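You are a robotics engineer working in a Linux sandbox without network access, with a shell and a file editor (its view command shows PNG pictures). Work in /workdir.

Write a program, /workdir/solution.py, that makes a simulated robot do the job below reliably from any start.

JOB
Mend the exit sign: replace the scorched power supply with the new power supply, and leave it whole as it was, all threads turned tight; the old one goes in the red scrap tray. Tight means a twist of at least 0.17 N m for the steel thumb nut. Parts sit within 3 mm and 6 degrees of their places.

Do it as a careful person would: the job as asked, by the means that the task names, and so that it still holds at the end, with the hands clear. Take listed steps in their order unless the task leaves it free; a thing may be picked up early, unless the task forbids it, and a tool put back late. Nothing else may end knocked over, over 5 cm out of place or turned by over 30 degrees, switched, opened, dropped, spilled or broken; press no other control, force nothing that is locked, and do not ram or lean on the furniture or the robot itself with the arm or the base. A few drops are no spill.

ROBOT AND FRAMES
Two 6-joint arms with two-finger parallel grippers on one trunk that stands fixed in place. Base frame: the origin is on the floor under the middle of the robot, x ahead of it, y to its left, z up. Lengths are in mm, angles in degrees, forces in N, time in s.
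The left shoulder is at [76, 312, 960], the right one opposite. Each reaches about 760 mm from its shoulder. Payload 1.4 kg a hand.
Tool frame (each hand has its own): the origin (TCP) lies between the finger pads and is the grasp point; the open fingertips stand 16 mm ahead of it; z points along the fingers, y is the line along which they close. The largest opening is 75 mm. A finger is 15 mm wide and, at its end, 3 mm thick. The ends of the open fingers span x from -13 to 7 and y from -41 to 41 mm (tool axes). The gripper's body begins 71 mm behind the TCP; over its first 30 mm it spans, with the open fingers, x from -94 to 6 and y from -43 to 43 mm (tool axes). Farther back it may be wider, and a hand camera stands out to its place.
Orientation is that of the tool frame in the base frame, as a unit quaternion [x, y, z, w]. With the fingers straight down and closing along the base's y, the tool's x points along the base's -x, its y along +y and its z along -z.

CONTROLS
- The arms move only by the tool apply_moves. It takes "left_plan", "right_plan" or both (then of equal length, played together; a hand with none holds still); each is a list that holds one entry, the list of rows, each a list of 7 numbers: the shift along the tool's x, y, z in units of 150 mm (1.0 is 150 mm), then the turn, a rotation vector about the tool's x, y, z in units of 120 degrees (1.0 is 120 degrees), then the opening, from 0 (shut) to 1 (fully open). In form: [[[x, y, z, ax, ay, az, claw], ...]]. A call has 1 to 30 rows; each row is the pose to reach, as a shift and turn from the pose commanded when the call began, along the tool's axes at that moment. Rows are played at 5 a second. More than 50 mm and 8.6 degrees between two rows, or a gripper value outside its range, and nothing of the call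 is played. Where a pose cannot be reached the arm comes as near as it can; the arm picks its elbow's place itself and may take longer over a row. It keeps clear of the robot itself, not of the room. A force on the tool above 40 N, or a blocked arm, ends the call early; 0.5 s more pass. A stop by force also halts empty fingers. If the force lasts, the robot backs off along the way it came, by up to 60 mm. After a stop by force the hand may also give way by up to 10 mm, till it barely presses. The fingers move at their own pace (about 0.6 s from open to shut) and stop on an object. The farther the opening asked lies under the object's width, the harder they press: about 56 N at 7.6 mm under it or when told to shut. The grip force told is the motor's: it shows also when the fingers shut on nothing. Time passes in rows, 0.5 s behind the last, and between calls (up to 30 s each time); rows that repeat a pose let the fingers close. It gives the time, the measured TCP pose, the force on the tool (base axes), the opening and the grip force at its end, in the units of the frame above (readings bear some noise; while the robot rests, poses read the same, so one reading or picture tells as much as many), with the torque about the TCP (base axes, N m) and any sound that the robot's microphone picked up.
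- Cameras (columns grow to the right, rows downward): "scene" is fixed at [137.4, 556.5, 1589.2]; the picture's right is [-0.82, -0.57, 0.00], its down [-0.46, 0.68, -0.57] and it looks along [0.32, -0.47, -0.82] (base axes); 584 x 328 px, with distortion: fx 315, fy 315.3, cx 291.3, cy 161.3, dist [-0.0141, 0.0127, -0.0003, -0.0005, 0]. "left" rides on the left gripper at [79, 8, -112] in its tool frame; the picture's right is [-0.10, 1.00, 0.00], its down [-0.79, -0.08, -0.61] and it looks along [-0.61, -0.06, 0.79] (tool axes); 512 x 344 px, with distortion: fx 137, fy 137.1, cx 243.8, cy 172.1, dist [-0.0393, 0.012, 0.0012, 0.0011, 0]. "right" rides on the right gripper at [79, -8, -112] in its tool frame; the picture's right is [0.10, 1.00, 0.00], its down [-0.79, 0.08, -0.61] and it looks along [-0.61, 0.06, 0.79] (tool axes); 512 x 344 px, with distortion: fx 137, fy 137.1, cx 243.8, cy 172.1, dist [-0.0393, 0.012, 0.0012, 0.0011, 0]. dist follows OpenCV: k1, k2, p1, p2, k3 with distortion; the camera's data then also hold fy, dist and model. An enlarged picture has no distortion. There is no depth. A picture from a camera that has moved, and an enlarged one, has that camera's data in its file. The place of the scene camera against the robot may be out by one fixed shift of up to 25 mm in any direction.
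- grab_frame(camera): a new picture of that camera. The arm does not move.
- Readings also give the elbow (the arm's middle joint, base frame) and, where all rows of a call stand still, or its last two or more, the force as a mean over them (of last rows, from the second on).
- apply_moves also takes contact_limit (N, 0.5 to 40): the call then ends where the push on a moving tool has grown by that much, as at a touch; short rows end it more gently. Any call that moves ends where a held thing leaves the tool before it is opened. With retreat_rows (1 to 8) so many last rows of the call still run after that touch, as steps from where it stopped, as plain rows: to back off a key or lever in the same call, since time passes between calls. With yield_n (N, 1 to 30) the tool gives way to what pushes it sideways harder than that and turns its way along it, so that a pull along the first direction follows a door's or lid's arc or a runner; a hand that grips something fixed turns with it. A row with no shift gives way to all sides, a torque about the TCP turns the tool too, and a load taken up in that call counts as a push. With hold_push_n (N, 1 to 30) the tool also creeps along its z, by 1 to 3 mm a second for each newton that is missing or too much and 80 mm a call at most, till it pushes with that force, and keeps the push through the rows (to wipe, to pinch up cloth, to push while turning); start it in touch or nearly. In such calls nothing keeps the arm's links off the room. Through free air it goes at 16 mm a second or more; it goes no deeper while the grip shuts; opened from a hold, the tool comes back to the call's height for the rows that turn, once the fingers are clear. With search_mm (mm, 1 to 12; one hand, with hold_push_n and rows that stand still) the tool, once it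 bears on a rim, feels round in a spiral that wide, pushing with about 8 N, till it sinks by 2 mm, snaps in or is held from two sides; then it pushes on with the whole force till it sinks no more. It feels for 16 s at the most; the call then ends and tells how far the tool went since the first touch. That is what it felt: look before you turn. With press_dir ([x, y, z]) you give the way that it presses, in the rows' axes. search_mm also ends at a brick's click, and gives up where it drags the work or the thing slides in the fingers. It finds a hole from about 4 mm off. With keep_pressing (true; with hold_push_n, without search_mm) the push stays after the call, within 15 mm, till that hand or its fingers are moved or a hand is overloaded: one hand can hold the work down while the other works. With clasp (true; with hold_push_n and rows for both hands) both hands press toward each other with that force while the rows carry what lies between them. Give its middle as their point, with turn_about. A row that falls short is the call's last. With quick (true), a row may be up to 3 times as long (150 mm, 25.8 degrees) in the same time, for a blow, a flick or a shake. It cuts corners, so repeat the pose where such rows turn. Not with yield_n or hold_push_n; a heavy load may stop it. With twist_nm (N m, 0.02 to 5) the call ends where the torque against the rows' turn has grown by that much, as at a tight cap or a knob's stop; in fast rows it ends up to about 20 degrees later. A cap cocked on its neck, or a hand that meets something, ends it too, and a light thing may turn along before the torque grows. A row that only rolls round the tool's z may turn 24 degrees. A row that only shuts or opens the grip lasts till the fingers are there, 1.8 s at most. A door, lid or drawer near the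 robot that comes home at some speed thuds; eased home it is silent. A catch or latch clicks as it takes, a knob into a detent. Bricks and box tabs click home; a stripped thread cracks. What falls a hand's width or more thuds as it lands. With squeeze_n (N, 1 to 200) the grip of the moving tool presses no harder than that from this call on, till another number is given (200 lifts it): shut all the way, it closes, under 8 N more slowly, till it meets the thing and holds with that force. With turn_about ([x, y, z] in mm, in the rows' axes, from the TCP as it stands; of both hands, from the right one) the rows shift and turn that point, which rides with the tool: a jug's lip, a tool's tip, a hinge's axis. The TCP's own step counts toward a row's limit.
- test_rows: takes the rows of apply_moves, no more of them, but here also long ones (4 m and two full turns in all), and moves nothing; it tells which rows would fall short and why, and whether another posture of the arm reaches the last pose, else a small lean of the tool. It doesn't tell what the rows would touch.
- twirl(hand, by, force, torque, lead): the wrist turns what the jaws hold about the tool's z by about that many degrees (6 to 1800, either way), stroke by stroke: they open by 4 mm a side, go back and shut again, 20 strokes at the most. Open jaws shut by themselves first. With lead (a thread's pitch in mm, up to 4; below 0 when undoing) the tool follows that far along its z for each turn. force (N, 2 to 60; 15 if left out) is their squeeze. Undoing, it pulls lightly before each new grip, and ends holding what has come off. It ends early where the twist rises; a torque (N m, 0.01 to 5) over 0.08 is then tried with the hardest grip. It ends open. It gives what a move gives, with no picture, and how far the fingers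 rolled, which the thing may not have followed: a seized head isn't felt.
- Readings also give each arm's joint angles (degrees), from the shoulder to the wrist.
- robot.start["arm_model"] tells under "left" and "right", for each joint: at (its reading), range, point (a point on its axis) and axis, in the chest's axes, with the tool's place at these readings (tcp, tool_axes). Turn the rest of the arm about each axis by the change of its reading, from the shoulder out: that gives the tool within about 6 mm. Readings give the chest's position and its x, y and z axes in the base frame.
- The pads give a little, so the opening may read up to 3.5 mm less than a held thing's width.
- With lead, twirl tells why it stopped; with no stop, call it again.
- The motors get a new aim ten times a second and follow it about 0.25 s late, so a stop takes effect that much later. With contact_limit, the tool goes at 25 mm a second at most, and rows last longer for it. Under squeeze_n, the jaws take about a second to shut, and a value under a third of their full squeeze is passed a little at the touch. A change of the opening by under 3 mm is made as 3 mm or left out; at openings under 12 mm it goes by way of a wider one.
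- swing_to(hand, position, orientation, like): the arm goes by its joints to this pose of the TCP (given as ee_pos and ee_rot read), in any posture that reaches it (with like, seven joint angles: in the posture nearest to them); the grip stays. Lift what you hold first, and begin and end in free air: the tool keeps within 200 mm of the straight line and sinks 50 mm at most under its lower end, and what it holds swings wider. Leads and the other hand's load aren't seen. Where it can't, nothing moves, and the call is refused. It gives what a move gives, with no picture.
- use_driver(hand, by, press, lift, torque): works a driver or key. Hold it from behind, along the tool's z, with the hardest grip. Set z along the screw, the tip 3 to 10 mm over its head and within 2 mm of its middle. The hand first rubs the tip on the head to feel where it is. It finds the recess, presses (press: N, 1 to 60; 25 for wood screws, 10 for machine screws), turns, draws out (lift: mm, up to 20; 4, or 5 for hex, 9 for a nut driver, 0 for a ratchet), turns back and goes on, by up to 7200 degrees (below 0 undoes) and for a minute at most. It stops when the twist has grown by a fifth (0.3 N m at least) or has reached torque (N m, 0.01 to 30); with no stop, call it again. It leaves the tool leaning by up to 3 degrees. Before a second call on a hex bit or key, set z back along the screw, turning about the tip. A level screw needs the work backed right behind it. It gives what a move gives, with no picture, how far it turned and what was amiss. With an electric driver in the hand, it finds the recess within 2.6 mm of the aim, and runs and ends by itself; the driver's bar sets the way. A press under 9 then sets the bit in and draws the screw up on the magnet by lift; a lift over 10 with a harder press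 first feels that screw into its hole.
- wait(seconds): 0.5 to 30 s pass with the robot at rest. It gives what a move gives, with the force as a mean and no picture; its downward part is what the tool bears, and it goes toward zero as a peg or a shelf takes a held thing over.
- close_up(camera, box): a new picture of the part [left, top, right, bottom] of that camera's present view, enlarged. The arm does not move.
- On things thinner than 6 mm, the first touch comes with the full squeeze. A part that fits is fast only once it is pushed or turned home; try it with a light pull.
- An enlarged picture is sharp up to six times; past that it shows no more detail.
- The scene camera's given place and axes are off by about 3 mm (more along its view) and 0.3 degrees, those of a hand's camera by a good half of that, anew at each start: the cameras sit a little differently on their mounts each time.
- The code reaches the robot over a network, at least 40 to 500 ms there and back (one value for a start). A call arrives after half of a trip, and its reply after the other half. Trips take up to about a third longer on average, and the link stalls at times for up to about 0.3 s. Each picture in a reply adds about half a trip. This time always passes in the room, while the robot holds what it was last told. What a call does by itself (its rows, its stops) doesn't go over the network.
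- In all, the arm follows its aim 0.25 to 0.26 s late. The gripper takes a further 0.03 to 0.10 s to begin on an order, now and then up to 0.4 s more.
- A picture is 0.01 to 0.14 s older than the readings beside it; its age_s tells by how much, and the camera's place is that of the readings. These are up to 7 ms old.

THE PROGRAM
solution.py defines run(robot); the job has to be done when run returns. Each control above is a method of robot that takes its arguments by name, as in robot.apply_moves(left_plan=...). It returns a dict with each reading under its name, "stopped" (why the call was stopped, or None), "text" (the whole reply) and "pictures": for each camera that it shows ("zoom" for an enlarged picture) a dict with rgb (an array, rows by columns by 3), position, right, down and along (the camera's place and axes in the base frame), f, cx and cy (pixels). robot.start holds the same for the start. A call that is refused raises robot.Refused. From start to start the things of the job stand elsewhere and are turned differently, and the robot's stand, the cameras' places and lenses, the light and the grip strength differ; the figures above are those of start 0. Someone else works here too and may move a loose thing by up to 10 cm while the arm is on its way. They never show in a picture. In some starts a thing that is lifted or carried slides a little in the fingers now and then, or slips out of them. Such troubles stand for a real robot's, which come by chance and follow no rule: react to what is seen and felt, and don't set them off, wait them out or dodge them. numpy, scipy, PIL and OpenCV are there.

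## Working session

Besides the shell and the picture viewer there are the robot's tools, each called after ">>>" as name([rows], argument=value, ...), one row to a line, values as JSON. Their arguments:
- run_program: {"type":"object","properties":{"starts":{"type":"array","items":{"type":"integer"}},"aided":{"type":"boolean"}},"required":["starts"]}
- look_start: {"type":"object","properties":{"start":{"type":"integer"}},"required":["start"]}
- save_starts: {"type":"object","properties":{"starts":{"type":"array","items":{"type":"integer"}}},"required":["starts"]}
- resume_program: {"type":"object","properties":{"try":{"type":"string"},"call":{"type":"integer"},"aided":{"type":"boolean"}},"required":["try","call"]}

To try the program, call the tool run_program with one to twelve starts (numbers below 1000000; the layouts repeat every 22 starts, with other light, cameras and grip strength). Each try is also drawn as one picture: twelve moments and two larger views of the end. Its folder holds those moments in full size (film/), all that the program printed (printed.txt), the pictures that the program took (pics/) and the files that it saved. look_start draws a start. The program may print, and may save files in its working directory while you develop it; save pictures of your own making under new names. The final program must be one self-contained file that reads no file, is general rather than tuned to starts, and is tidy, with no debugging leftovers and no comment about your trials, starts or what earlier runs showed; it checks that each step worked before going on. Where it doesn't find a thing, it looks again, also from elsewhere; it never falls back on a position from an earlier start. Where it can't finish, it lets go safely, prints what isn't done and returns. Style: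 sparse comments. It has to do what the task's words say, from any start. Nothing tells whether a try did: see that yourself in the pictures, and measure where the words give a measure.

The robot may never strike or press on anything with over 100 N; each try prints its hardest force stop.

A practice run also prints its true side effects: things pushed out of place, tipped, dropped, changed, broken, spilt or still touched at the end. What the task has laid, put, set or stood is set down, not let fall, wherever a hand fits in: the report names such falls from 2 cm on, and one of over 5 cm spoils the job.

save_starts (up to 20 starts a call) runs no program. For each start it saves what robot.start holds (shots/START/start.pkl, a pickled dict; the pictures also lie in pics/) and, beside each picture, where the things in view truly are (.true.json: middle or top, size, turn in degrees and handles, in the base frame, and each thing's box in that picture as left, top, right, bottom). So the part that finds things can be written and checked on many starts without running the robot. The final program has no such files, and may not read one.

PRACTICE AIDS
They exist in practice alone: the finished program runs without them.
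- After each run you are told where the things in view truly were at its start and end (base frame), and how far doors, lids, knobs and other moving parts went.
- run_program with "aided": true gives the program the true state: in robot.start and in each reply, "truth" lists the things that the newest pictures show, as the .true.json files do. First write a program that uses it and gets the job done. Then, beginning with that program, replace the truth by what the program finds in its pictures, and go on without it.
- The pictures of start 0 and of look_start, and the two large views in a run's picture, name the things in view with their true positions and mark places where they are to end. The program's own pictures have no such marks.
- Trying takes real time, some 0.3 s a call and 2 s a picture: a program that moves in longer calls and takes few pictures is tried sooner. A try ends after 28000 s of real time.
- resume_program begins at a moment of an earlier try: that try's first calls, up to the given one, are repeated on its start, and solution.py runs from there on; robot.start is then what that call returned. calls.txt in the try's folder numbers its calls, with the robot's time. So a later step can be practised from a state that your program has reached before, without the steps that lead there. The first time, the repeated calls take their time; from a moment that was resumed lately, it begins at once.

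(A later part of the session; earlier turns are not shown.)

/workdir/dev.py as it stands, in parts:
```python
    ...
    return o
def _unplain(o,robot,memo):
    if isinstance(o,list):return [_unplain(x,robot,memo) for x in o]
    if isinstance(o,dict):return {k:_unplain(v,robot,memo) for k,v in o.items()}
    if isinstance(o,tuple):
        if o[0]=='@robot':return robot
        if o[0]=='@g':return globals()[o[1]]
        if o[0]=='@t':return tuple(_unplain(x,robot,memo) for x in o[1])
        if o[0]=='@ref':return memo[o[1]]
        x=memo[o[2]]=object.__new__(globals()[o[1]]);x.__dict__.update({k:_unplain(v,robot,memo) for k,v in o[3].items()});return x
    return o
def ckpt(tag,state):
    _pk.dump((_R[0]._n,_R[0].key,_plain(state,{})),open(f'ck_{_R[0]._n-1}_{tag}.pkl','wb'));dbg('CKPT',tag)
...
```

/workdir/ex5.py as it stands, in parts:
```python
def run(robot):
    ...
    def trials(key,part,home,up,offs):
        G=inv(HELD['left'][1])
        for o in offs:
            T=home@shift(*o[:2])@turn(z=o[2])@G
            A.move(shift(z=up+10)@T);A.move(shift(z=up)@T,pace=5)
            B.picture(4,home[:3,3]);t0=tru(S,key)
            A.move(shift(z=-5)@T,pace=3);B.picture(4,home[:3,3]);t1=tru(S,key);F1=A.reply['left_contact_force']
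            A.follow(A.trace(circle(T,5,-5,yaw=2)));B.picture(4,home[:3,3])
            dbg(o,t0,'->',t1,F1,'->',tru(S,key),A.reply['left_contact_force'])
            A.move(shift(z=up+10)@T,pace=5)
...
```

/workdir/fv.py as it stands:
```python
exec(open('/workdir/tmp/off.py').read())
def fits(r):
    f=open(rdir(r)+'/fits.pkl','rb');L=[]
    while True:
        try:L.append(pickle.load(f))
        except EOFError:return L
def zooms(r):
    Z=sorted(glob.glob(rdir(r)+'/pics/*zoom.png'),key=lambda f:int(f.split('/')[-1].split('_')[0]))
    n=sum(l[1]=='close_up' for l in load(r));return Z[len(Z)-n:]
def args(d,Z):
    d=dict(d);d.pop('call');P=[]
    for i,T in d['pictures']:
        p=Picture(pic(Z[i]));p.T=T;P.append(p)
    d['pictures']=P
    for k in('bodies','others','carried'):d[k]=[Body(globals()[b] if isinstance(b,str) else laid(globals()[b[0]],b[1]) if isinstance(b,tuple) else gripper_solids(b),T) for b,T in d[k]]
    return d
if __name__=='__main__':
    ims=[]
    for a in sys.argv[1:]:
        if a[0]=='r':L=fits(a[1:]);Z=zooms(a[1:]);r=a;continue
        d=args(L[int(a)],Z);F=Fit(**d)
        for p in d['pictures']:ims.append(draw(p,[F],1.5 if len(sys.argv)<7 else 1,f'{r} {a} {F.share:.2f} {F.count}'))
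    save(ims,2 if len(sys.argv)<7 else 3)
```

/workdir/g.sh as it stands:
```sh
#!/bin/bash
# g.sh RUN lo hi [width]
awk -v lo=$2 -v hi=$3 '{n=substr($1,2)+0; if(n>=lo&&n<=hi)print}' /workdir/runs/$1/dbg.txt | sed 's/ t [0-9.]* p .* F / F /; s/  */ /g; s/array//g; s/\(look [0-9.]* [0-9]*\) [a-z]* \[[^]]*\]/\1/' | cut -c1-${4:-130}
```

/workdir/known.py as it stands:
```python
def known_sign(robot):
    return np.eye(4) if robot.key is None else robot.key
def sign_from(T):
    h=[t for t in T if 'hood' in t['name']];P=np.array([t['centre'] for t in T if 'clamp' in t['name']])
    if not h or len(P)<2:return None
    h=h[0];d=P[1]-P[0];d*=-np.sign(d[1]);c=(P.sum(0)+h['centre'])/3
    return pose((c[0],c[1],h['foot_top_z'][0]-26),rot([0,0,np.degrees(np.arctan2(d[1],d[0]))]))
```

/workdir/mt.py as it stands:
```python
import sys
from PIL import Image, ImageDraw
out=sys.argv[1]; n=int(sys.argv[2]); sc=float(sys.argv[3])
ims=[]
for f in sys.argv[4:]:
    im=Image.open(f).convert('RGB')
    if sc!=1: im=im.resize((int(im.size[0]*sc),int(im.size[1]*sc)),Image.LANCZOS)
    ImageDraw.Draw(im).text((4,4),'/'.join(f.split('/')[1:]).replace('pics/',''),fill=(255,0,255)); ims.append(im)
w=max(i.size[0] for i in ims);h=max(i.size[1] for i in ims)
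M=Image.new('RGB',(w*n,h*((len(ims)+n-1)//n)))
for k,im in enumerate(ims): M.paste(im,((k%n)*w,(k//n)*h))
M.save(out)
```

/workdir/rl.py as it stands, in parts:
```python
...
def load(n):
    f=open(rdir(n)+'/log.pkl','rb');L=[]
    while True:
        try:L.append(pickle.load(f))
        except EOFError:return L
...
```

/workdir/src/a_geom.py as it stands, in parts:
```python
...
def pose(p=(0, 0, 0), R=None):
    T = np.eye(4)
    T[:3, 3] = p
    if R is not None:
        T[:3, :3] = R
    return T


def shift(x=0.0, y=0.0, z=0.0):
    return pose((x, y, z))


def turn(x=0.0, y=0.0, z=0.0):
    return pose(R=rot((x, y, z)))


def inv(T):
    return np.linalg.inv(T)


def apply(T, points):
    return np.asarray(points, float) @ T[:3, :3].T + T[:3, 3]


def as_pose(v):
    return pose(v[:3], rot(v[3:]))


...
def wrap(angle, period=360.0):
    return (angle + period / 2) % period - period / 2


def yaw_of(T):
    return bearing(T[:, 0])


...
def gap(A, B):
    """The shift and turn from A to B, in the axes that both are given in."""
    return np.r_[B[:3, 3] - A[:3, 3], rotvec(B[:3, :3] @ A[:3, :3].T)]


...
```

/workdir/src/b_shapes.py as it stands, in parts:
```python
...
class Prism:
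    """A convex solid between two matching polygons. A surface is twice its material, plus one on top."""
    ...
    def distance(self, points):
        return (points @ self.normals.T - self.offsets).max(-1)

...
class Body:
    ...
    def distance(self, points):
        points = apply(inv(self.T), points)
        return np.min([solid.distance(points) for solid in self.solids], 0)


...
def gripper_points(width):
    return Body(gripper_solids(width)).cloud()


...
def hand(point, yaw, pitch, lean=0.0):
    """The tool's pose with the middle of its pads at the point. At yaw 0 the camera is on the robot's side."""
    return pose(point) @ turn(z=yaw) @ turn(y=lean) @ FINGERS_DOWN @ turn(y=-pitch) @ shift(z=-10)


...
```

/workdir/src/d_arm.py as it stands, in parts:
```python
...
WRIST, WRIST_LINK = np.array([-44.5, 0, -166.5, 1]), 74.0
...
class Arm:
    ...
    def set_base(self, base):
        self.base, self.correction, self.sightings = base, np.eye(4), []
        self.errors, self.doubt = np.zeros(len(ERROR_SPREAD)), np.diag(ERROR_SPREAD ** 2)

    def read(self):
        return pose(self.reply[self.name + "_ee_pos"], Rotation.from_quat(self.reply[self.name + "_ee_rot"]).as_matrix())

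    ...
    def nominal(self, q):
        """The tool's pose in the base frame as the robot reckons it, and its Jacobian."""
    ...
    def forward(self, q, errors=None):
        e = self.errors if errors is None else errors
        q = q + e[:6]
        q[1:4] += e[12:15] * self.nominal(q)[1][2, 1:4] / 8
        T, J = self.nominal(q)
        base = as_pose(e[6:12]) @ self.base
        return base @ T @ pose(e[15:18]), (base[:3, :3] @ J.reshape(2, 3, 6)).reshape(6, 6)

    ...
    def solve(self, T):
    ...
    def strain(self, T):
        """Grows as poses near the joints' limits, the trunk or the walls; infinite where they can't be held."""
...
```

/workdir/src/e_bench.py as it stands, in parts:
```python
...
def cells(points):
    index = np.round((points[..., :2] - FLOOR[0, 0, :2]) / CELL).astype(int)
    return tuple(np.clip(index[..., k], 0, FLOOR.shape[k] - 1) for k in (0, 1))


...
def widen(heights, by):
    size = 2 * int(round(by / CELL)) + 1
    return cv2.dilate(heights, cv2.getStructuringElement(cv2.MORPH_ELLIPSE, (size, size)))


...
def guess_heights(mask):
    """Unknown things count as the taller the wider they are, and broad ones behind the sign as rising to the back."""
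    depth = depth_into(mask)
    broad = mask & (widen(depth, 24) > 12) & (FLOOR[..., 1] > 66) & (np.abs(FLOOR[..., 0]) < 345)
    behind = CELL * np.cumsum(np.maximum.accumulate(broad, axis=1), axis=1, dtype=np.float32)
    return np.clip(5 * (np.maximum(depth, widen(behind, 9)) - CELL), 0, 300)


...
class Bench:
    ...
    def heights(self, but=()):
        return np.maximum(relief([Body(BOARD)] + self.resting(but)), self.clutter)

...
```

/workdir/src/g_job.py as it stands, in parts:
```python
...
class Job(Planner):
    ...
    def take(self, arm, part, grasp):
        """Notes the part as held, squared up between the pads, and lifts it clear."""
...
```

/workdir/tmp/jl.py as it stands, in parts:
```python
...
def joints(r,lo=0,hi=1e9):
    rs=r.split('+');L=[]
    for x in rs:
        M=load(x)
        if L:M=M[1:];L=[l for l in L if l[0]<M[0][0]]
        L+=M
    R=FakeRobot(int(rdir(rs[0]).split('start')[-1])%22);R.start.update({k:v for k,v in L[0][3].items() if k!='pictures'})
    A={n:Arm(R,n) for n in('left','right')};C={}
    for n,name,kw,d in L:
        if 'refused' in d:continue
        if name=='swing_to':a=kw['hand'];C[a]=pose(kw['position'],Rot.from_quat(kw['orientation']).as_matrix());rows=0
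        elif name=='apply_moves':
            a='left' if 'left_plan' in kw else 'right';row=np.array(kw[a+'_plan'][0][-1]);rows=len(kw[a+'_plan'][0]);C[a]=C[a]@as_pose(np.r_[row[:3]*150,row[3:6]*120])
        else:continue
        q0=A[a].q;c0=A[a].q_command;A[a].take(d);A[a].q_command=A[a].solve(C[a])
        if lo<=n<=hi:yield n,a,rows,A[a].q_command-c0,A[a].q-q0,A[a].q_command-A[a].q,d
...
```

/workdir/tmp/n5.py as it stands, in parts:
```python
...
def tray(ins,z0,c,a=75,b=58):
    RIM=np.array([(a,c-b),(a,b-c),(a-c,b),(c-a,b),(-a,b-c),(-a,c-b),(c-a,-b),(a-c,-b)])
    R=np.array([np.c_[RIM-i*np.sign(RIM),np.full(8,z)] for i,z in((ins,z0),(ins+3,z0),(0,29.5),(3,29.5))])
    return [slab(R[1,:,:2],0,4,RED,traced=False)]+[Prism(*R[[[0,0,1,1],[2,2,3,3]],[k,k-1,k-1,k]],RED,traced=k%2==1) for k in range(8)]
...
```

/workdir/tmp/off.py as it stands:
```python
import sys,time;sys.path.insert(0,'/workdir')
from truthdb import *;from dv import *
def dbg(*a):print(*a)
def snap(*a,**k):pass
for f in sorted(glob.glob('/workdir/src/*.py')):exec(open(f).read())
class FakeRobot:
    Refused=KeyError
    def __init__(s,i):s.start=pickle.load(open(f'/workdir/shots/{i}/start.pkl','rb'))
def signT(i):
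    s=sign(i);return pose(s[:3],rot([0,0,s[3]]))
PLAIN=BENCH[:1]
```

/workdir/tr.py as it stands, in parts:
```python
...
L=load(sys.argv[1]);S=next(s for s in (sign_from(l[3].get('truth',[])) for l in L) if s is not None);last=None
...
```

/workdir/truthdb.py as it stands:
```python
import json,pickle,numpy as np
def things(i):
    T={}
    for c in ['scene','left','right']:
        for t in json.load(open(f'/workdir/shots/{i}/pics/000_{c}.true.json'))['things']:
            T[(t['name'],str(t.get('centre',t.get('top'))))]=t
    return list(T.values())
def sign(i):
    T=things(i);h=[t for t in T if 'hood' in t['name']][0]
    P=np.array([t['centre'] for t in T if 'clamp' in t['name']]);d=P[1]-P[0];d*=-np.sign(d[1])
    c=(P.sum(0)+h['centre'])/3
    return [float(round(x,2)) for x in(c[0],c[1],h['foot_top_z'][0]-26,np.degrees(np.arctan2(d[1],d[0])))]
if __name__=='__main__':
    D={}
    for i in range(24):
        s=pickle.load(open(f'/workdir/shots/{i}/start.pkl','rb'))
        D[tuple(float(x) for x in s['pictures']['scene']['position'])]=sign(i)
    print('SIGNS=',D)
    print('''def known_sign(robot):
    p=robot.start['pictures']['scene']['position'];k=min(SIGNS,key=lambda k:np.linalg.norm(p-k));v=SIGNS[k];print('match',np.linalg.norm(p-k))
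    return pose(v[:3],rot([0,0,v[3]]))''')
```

```bash
cd /workdir; grep "plan hood" runs/040_start67/dbg.txt | cut -c1-220 | head -4; ./g.sh 040_start67 190 208 150; python3 fv.py r40_67 128 130 133 137
```

```text
[19] plan hood 5.36 22 [('left', array([-13.,  -0.,  33.]), 20, array([-228.,  -78.]), 90, 0)]
[129] plan hood 5.41 22 [('left', array([-13.,  -0.,  33.]), 20, array([-228.,  -78.]), 90, 0)]
[189] plan hood 1.26 22 [('left', array([-13.,  -0.,  33.]), 20, array([0., 0.]), 0, -90)]
[202] plan hood 5.29 22 [('left', array([-14.,  -0.,  32.]), 20, array([-228.,  -78.]), 90, 0)]
[191] fit125 look 0.91 198 [ 0.16 -0.37 0.46 -0.06 -0.14 -0.14]
[191] fit126 hood 0.92 222 [-1.23 -0.06 0.01 0.02 0.01 -0.22]
[193] fit127 look 0.96 163 [ 0.19 -0.54 0.05 -0.07 -0.13 0.06]
[193] fit128 hood 0.85 237 [-0.06 -0.79 0.57 0.04 0.02 0.09]
[193] reach hood [0.04 0.91 1.59]
[195] route inf 126.88 300 0
[198] fit130 look 0.0 0 [ 0.04 1.82 0.27 0.09 0. -0.02]
[198] fit133 hood 0.45 92 [ 10.25 -0.67 -13.16 -0.62 2.01 -0.76]
[198] TROUBLE the hood is not to be seen in the hand
[201] fit134 look 0.95 301 [-0.23 -0.36 0.49 0.03 0.12 -0.15]
[202] plan hood 5.29 22 [('left', ([-14., -0., 32.]), 20, ([-228., -78.]), 90, 0)]
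[203] route inf 125.75 300 0
[205] fit135 look 0.93 182 [ 0.41 -0.15 0.3 -0.05 -0.16 0.11]
[205] fit137 hood 0.32 74 [-0.29 2.5 -6.77 -1.45 1.82 0.72]
[206] down [ 0.8 8.68 16.99 1.55 -0.14 -0.06] F [-4.8, -0.3, 17.8] T [-0.05, -0.11, 0.04] w 55.3 27.0 
[207] TROUBLE the place for the hood is not free
```

View /workdir/tmp/m1.png

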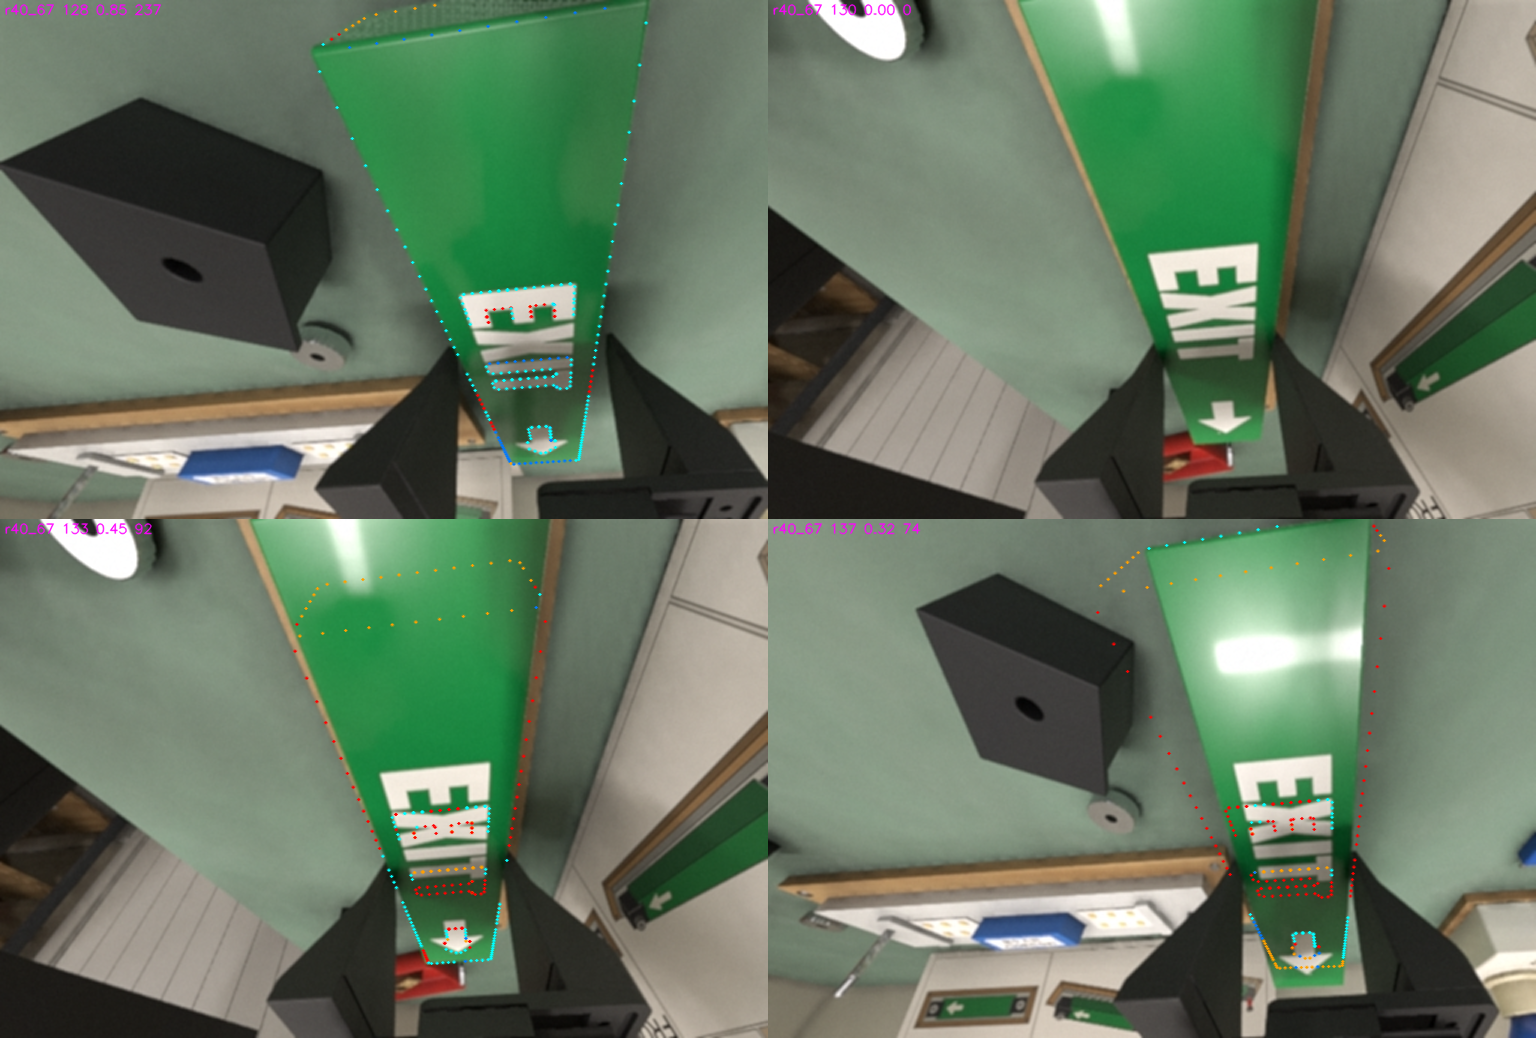

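```bash
cd /workdir && cat tr.py; python3 tr.py 40_67 hood 190 212; echo; python3 tr.py 40_62 clamp 228 270 | cut -c1-150 | head -30; ./g.sh 040_start62 230 243 150
```

```text
exec(open('/workdir/tmp/off.py').read());exec(open('/workdir/known.py').read())
L=load(sys.argv[1]);S=next(s for s in (sign_from(l[3].get('truth',[])) for l in L) if s is not None);last=None
for n,name,kw,d in L:
    if int(sys.argv[3])<=n<=int(sys.argv[4]):
        r=[(*apply(inv(S),t['centre']).round(1).tolist(),round(float(wrap(t['yaw']-yaw_of(S)))),t['tilt']) for t in d.get('truth',[]) if sys.argv[2] in t['name'] and 'tilt' in t]
        if r and r!=last:print(n,str(r).replace(' ',''),end='; ');last=r
print()
190 [(-228.7,-77.7,18.0,90,0)]; 194 [(-228.7,-77.7,19.0,90,0)]; 195 [(-230.3,-82.6,20.0,89,0)]; 196 [(-2.9,1.3,52.0,-1,1)]; 197 [(-2.9,1.3,51.0,-1,0)]; 204 [(-226.4,-75.0,41.0,91,11)]; 206 [(-225.5,-68.0,18.0,89,0)]; 207 [(-226.9,-70.9,37.0,89,1)]; 212 [(-227.2,-73.9,37.0,89,1)]; 

228 [(-128.8,-1.0,46.0,0,0),(162.2,-160.5,20.0,151,0)]; 233 [(-128.8,-1.0,46.0,0,0),(160.1,-162.4,20.0,151,0)]; 234 [(-128.8,-1.0,46.0,0,0),(161.0,-16
[230] fit152 look 0.89 277 [ 0.82 0.59 0.3 -0. -0.03 -0.1 ]
[230] fit153 right end clamp 0.98 135 [ 0.04 -0.08 0.03 0. 0.03 -0.02]
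[232] fit154 look 0.89 217 [-0.3 0.06 0.18 0.06 -0.05 0.08]
[232] fit155 right end clamp 0.96 137 [ 0.08 -0.11 -0.04 0.08 0.1 0.04]
[232] reach right end clamp [0.56 2.55 1.17]
[234] route inf 107.64 300 0
[236] fit156 look 0.88 188 [-1.02 -1.06 -0.34 -0.06 0.02 0.1 ]
[236] fit157 right end clamp 0.49 26 [-0.8 0.03 -0.92 -0.09 -0.12 0.02]
[236] TROUBLE the right end clamp is not to be seen in the hand
[239] fit159 look 0.95 466 [ 0.57 -0.32 2.46 0.1 -0.14 -0.05]
[240] plan right end clamp 2.05 22 [('right', ([-6., -0., 37.]), 30, ([ 108., -114.]), 120, 30)]
[241] route inf 130.97 300 0
[243] fit160 look 0.91 268 [ 0.72 -0.47 0.42 0.03 0.1 -0.07]
[243] fit162 right end clamp 0.97 108 [ 0.37 -0.41 -10.38 -1.31 -0.84 -0.35]
```

```bash
cd /workdir && python3 tr.py 40_62 clamp 234 290 | sed 's/(-128.8,-1.0,46.0,0,0),\?//g'; ./g.sh 040_start62 244 285 130 | grep -v look; ./g.sh 040_start62 172 180 170;  grep "plan new" runs/040_start62/dbg.txt | cut -c1-200
```

```text
234 [(161.0,-164.4,34.0,151,0)]; 235 [(126.3,-3.0,103.0,180,3)]; 241 [(127.3,-3.0,103.0,180,3)]; 242 [(107.1,-111.3,44.0,120,3)]; 244 [(104.2,-107.2,20.0,121,0)]; 252 [(105.2,-108.2,32.0,121,0)]; 253 [(128.4,-2.0,112.0,180,0)]; 255 [(128.4,-2.0,104.0,180,0)]; 256 [(128.4,-1.0,91.0,180,1)]; 258 [(128.4,-1.0,46.0,180,0)]; 
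[244] down [-0.84 0.88 0.06 0.41 0.18 0.08] F [-0.1, -0.5, 3.3] T [-0.16, 0.1, -0.04] w 41.2 35.4 
[246] fit164 right end clamp 0.95 125 [-0.24 0.22 0.44 0.03 -0.03 0.21]
[246] plan right end clamp 10.99 22 [('right', ([-11., -0., 39.]), 30, ([134., 0.]), 180, 90)]
[246] route inf 73.15 300 0
[248] fit166 right end clamp 0.94 122 [ 0.07 -0.21 0.16 0. -0.03 -0.06]
[250] fit169 right end clamp 0.96 128 [ 0.16 0.29 -0.3 0.1 0.04 0.1 ]
[250] reach right end clamp [-0.68 0.99 1.09]
[252] route -123.37 50.86 300 0
[254] fit171 right end clamp 0.98 74 [ 0.2 0.03 0.22 -0.04 -0.61 -0.12]
[257] fit173 right end clamp 0.93 75 [ 0.42 0.05 0.33 -0.03 -0.04 -0.11]
[257] sunk 10.76 [ -0.92 0.55 -45.24 1.13 0.5 0.51]
[258] down [-0.03 -0.86 0.08 -0.23 -0.17 0.21] F [1.4, 0.0, 3.5] T [-0.11, -0.01, -0.03] w 41.4 36.6 
[260] fit175 right end clamp 1.0 84 [ 0.29 -0.12 -0.06 -0.55 0.15 0.32]
[260] seated [ 0.29 -0.12 -0.06 -0.55 0.15 0.32] [([128.4, -1.0, 46.0], 180, 0)]
[260] CKPT s11_
[260] DONE put in the right end clamp cpu 87.37 time 786.6
[260] plan right thumb nut 0.26 22 [('right', ([-3., 0., 20.]), 20, ([134., 0.]), 150, 60)]
[260] route inf 90.1 300 0
[262] fit177 right thumb nut 0.94 58 [ 0.1 -0.11 0.02 0.01 0.02 0. ]
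[264] fit180 right thumb nut 0.91 109 [-0.29 0. 0.09 -0. 0.05 0. ]
[264] reach right thumb nut [-1.15 0.89 0.49]
[266] route -98.83 31.75 300 0
[267] !! apply_moves None stopped in row 7 (right hand): the held thing left the tool; the commanded pose is now the measured one 
[267] TROUBLE stopped in row 7 (right hand): the held thing left the tool; the commanded pose is now the measured one
[271] route inf 114.02 300 0
[278] rivals [(1.6, (0, 180, 0), -179), (1.59, (0, 180, 0), -89), (1.59, (0, 180, 0), 1)]
[278] find right thumb nut [(0.86, (0, 180, 0), 259, ([ 177., -69., -0., -0., 0., -179.]))] []
[278] plan right thumb nut 19.47 22 [('right', ([ 0., 8., 18.]), 20, ([120., -90.]), -90, 90), ('right', ([10., -0., 18.]), 30, ([
[278] route inf 50.3 300 0
[280] fit274 right thumb nut 0.9 62 [ 0.4 -0.45 0.06 -0.01 -0. -0. ]
[282] fit276 right thumb nut 0.8 51 [-0.2 -0.64 0.06 0.01 -0.01 -0. ]
[282] reach right thumb nut [-0.01 0.18 0.61]
[284] route inf 38.86 300 0
[172] fit111 look 0.97 191 [ 2.52 -0.91 -0.03 -0.06 -0.07 -0.21]
[172] fit112 new supply 1.0 123 [ 0.56 -0.41 -0.11 -0.02 -0.02 0.11]
[172] label 4.86 5.12
[174] fit113 look 0.94 101 [ 1.12 0.03 0.36 -0.05 -0.11 -0.12]
[174] fit114 new supply 0.94 125 [ 0.12 0.15 -0.26 -0.04 -0.07 -0.1 ]
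[174] label 4.45 4.69
[174] reach new supply [1.29 0.62 0.6 ]
[176] route inf 114.56 300 0
[178] fit115 look 0.95 263 [-1.8 1.91 0.24 -0.22 0.21 0.05]
[178] fit117 new supply 0.94 87 [-0.51 1.14 1.17 3.02 -1.56 0.52]
[179] down [-0.59 -2.3 0.83 -0.28 0.13 -0.46] F [-0.8, -0.8, 5.8] T [-0.06, 0.18, -0.01] w 23.4 35.8 
[19] plan new supply 33.27 22 [('left', array([ 4., -0., 26.]), 25, array([ -24., -114.]), -30, 60), ('left', array([-25.,  -0.,  25.]), 30, array([0., 0.]), 0, -90)]
[169] plan new supply 37.9 22 [('left', array([ 3., -1., 26.]), 21, array([ -24., -114.]), -30, 60), ('left', array([-25.,  -0.,  25.]), 30, array([0., 0.]), 0, -90)]
```

```bash
cd /workdir && python3 - <<'E'
import cv2,glob,numpy as np
rows=[]
for r in('71','62'):
    d=f'runs/040_start{r}'
    c=cv2.resize(cv2.imread(sorted(glob.glob(d+'/chart_*'),key=lambda f:int(f.split('_')[-2]))[0])[:115,:171],(513,344),interpolation=0)
    z=sorted(glob.glob(d+'/pics/*zoom.png'),key=lambda f:int(f.split('/')[-1].split('_')[0]))
    print(z[8:10])
    rows.append(np.hstack([c]+[cv2.resize(cv2.imread(f),(512,344))[::-1,::-1] for f in z[10:12]]))
cv2.imwrite('tmp/m1.png',np.vstack(rows))
E
```

```text
['runs/040_start71/pics/015_zoom.png', 'runs/040_start71/pics/016_zoom.png']
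['runs/040_start62/pics/015_zoom.png', 'runs/040_start62/pics/016_zoom.png']
```

View /workdir/tmp/m1.png

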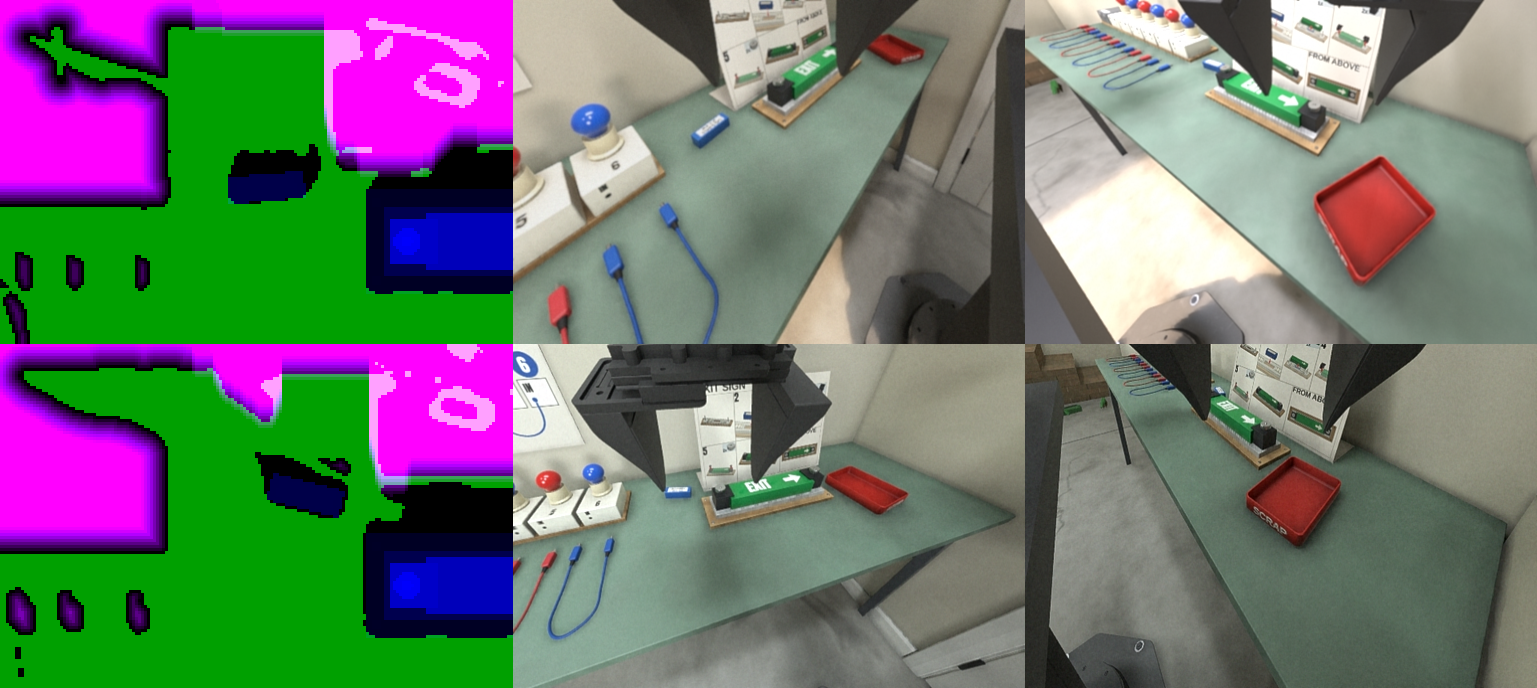

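```bash
cd /workdir && cat > tmp/real.py <<'E'
exec(open('/workdir/tmp/off.py').read())
def dbg(*a):pass
def real_chart(d):
    im=cv2.imread(sorted(glob.glob(d+'/chart_*'),key=lambda f:int(f.split('_')[-2]))[0])[::-1].transpose(1,0,2)
    bare=im[...,1]>0;return bare,(widen(np.float32(im[...,2]>0),3)>0)&~bare
def setup(d):
    i=int(d.split('start')[1])%22;J=Job(FakeRobot(i));S=signT(i)
    for a in J.arms:a.set_base(inv(S));a.walls=np.array([531,212.])
    for t in things(i):
        if 'centre' not in t or 'yaw' not in t:continue
        T=inv(S)@pose(t['centre'])@turn(z=t['yaw']);T[2,3]=0
        if t['name']=='new power supply':J.new.T,J.new.found=T,True
        if t['name']=='red scrap tray':J.tray.T,J.tray.found=T@turn(z=90),True
    J.bare,m=real_chart(d);J.clutter=guess_heights(m);return J
E
cat > tmp/w3.py <<'E'
exec(open('/workdir/tmp/real.py').read())
print({t['name']:t.get('size') for i in(3,5,9) for t in things(i) if 'plug' not in t['name']})
for i in range(22):
    S=signT(i);print(i,[(apply(inv(S),t['centre'])[:2].round().tolist(),round(wrap(t['yaw']-yaw_of(S)))) for t in things(i) if 'supply' in t['name'] or 'leaflet' in t['name']],end=' ')
print()
J=setup('runs/040_start71');p=J.new;a=J.arms[0];H=J.heights([p,*J.nuts,*J.clamps,J.hood]);P=gripper_points(46)
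for yaw in(-90,90):
  for pi in(5,20,30):
    o=[]
    for le in(-28,-21,-14,0,14,21,28):
        T=p.T@turn(z=yaw)@hand((0,-10,p.grip_height),0,pi,le);at=apply(T,P);h=at[:,2]-widen(H,3)[cells(at)]
        if np.isfinite(a.strain(T)):o.append((le,round(float(a.strain(T))),round(h.min()),at[h.argmin()].round().tolist()))
    print(yaw,pi,o)
E
python3 tmp/w3.py
```

```text
{'green sign hood': [230.0, 56.0, 36.0], 'black end clamp': [46.0, 42.0, 41.0], 'new power supply': [74.0, 24.0, 24.0], 'steel thumb nut': [25.0, 25.0, 15.0], 'scrap tray': [109.0, 144.0], 'red scrap tray': [115.0, 150.0, 30.0]}
0 [([-303.0, -22.0], -37)] 1 [([-329.0, -102.0], -65), ([17.0, 145.0], 1)] 2 [([-314.0, 12.0], 60)] 3 [([-301.0, 15.0], 160)] 4 [([-302.0, -116.0], 116), ([107.0, 125.0], 2)] 5 [([-275.0, 53.0], -174)] 6 [([-335.0, -114.0], 81), ([-11.0, 144.0], 3)] 7 [([-93.0, -150.0], -56)] 8 [([-231.0, -9.0], -93), ([-35.0, 151.0], -3)] 9 [([-307.0, 76.0], 31)] 10 [([-277.0, -68.0], 6), ([2.0, 134.0], 2)] 11 [([-217.0, -110.0], 49), ([95.0, 123.0], 0)] 12 [([-47.0, -88.0], 11), ([6.0, 145.0], 2)] 13 [([-45.0, -154.0], -60), ([-57.0, 142.0], 1)] 14 [([-208.0, -86.0], 126)] 15 [([-15.0, -157.0], 61), ([-99.0, 134.0], 3)] 16 [([-321.0, 36.0], 90), ([62.0, 131.0], -3)] 17 [([-165.0, -127.0], 122), ([-43.0, 141.0], 2)] 18 [([-235.0, 90.0], -14), ([47.0, 142.0], 3)] 19 [([-2.0, -82.0], 8), ([39.0, 146.0], 2)] 20 [([-121.0, -118.0], 68), ([87.0, 150.0], -1)] 21 [([-196.0, -142.0], -63), ([-2.0, 138.0], 5)] 
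-90 5 [(-28, 0, 0, [-261.0, 36.0, -0.0]), (-21, 0, 2, [-261.0, 34.0, 2.0]), (-14, 0, 5, [-261.0, 32.0, 5.0]), (0, 0, -65, [-151.0, 94.0, 115.0])]
-90 20 [(-28, 4, -2, [-140.0, -0.0, 83.0]), (-21, 4, 1, [-259.0, 33.0, 1.0]), (-14, 4, -34, [-128.0, 80.0, 86.0])]
-90 30 []
90 5 [(0, 0, -109, [-202.0, 110.0, 86.0]), (14, 0, -9, [-200.0, 92.0, 96.0]), (21, 0, 2, [-285.0, 32.0, 2.0]), (28, 0, 0, [-285.0, 34.0, -0.0])]
90 20 [(0, 0, -84, [-425.0, 66.0, 81.0]), (14, 0, -4, [-424.0, 50.0, 86.0]), (21, 0, 1, [-287.0, 30.0, 1.0]), (28, 0, -1, [-287.0, 32.0, -1.0])]
90 30 [(0, 0, -111, [-412.0, 68.0, 69.0]), (14, 0, -43, [-433.0, 55.0, 62.0]), (21, 0, -12, [-433.0, 49.0, 63.0]), (28, 0, -2, [-286.0, 33.0, -2.0])]
```

```bash
cd /workdir && cat > tmp/w4.py <<'E'
exec(open('/workdir/tmp/real.py').read())
import pickle as _pk
class Logged:pass
src=open('dev.py').read();exec(src[src.index('def _unplain'):src.index('def ckpt')])
f=glob.glob('runs/040_start62/ck_*_s8_.pkl')[0];J=_unplain(pickle.load(open(f,'rb'))[2],None,{})
a=J.arms[0];L={l[0]:l for l in load('40_62')}
leaf=Body([Prism([(-210,-44,0),(210,-44,0),(210,-42,0),(-210,-42,0)],[(-210,52,298),(210,52,298),(210,54,298),(-210,54,298)],0)],shift(47,142)@turn(z=3))
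P=gripper_points(24)
for n in(174,175,176,177):
    r=L[n][3];print(n,L[n][1],r.get('left_contact_force'),[t['centre'] for t in r.get('truth',[]) if 'leaflet' in t['name']])
a.take(L[176][3]);C=a.read()
for row in L[177][2]['left_plan'][0]:
    T=C@as_pose(np.r_[np.array(row[:3])*150,np.array(row[3:6])*120]);q=a.q
    for _ in range(8):at,Jn=a.nominal(q);q=q+np.linalg.solve(Jn,gap(at,T))
    a.q=q;T=a.forward(q)[0];d=leaf.distance(apply(T,P));print(T[:3,3].round(),round(d.min()),P[d.argmin()].round(),round(leaf.distance((T@WRIST)[None,:3])[0]),q.round(),sep=' ')
E
python3 tmp/w4.py | cut -c1-130; ./g.sh 040_start66 192 207 150 | grep -v "look\|label"; python3 tr.py 40_66 "new power" 192 230
```

```text
174 close_up None [[671.0, 51.0, 897.0]]
175 apply_moves [3.8, 0.6, 2.5] [[671.0, 51.0, 897.0]]
176 apply_moves [-0.2, -0.6, -1.6] [[671.0, 51.0, 897.0]]
177 apply_moves [-0.8, 0.2, 0.6] [[672.0, 47.0, 897.0]]
[-235.   83.   43.] 25 [   6.  -50. -101.] 85 [ -3.  61.  55.  51. 106.  79.]
[-235.   83.   54.] 25 [   6.  -50. -101.] 88 [ -3.  60.  53.  53. 106.  79.]
[-235.   83.   66.] 25 [   6.  -50. -101.] 92 [ -3.  60.  52.  55. 106.  79.]
[-235.   83.   77.] 27 [  6. -50. -93.] 96 [ -3.  59.  50.  57. 106.  79.]
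[-235.   83.   88.] 27 [  6. -50. -93.] 99 [ -3.  59.  48.  60. 106.  79.]
[-235.   83.  100.] 30 [  6. -50. -84.] 103 [ -3.  59.  46.  62. 106.  79.]
[-235.   83.  110.] 30 [  6. -50. -84.] 106 [ -3.  59.  43.  65. 106.  79.]
[-235.   83.  110.] 30 [  6. -50. -84.] 106 [ -3.  59.  43.  65. 106.  79.]
[-210.   76.  109.] 31 [  6. -50. -68.] 114 [ -0.  56.  49.  63. 107.  81.]
[-189.   67.  111.] 32 [ -1. -14.  16.] 123 [  2.  54.  53.  61. 107.  82.]
[-169.   58.  112.] 41 [-61. -50. -68.] 134 [  5.  51.  57.  60. 107.  83.]
[-149.   47.  114.] 46 [-94. -50. -68.] 146 [  7.  49.  61.  59. 107.  85.]
[-131.   34.  115.] 58 [-94. -50. -68.] 159 [  9.  46.  65.  57. 107.  86.]
[-113.   21.  116.] 71 [-94. -50. -68.] 173 [ 12.  44.  69.  56. 107.  87.]
[-97.   6. 116.] 85 [-94. -50. -68.] 189 [ 14.  41.  73.  55. 107.  89.]
[-82.  -9. 116.] 100 [-94. -50. -68.] 205 [ 17.  39.  78.  53. 108.  90.]
[-68. -26. 116.] 116 [-94. -50. -68.] 221 [ 19.  36.  82.  52. 108.  91.]
[-56. -44. 116.] 133 [-94. -50. -68.] 239 [ 21.  34.  86.  51. 108.  93.]
[-45. -62. 115.] 150 [-94. -50. -68.] 256 [ 24.  31.  90.  50. 108.  94.]
[-35. -80. 114.] 167 [-94. -50. -68.] 275 [ 26.  29.  94.  48. 108.  95.]
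[ -27. -100.  112.] 185 [-94. -50. -68.] 293 [ 29.  26.  99.  47. 108.  96.]
[ -21. -119.  110.] 203 [-94. -50. -68.] 312 [ 31.  24. 103.  46. 108.  98.]
[ -22. -122.   89.] 196 [-94. -50. -68.] 305 [ 31.  26. 104.  43. 108.  98.]
[ -22. -123.   79.] 194 [-94. -50. -68.] 302 [ 31.  27. 105.  41. 108.  98.]
[ -22. -123.   69.] 191 [-94. -50. -68.] 299 [ 31.  28. 106.  39. 108.  98.]
[ -22. -123.   58.] 188 [-94. -50. -68.] 296 [ 31.  29. 107.  37. 108.  98.]
[ -22. -124.   52.] 186 [-94. -50. -68.] 294 [ 31.  30. 108.  36. 108.  98.]
[ -22. -124.   49.] 185 [-94. -50. -68.] 293 [ 31.  31. 108.  35. 108.  98.]
[ -22. -124.   48.] 185 [-94. -50. -68.] 293 [ 31.  31. 108.  35. 108.  98.]
[193] route inf 67.99 300 0
[195] fit125 new supply 0.98 79 [-0.5 -0.08 1.11 0.07 -0.25 0.07]
[198] fit127 new supply 0.94 75 [-0.21 0.02 -0.1 -0.03 0.39 0.02]
[198] sunk 3.5 [ 0.25 -0. -1.9 0.75 -0.53 -0.18]
[199] down [-0.08 0.44 2.97 -0.08 0.12 0.01] F [2.3, 0.2, 1.1] T [0.0, 0.02, 0.0] w 23.4 32.7 
[200] push 10 [ 0.86 -1.66 -0.59 -0.17 0.38 -0.07] F [2.1, -0.7, 12.9] T [0.03, 0.16, -0.03] w 23.4 32.8 
[201] push 18 [ 0.75 -3.45 -3.8 -0.54 0.68 -0.18] F [0.4, 0.2, 21.1] T [0.16, 0.2, -0.04] w 23.4 32.7 
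[202] push 26 [ -0.92 -7.41 -11.37 -1.42 1.28 -0.26] F [2.4, -0.1, 29.2] T [0.14, 0.27, -0.11] w 23.4 32.8 
[203] push 32 [ -0.8 -8.41 -14. -1.65 1.4 -0.32] F [0.7, 1.0, 37.0] T [0.15, 0.31, -0.09] w 23.4 33.1 
[206] fit129 new supply 0.97 99 [-0. -0.06 0.75 -0.05 0.07 0.11]
[206] seated [-0. -0.06 0.75 -0.05 0.07 0.11] [([-0.0, -0.7, 34.0], 1, 0)]
[206] TROUBLE the new supply does not sit in its place
192 [(-1.1,-117.7,12.0,151,0)]; 193 [(-1.1,-117.7,26.0,151,0)]; 194 [(-0.1,-2.7,49.0,1,1)]; 196 [(0.1,1.3,43.0,1,1)]; 197 [(0.0,0.3,35.0,1,1)]; 199 [(-0.0,-0.7,35.0,1,0)]; 205 [(-0.0,-0.7,34.0,1,0)]; 220 [(-0.1,-1.7,50.0,1,0)]; 221 [(-1.0,-0.6,49.0,1,1)]; 223 [(1.1,2.3,43.0,1,1)]; 224 [(1.0,-0.7,34.0,1,0)]; 227 [(-0.0,-0.7,33.0,1,0)]; 228 [(0.0,0.3,33.0,1,0)]; 
```

```bash
cd /workdir && ls runs/040_start62/film runs/040_start68/film | head -16 | tr '\n' ' '; python3 mt.py tmp/m1.png 3 0.9 $(ls runs/040_start68/film/*.png | sed -n '2,10p')
```

```text
runs/040_start62/film: 00_0s.png 01_58s.png 02_94s.png 03_141s.png 04_214s.png 05_317s.png 06_454s.png 07_631s.png 08_894s.png 09_1051s.png 10_1234s.png 11_1378s.png  runs/040_start68/film: 00_0s.png 
```

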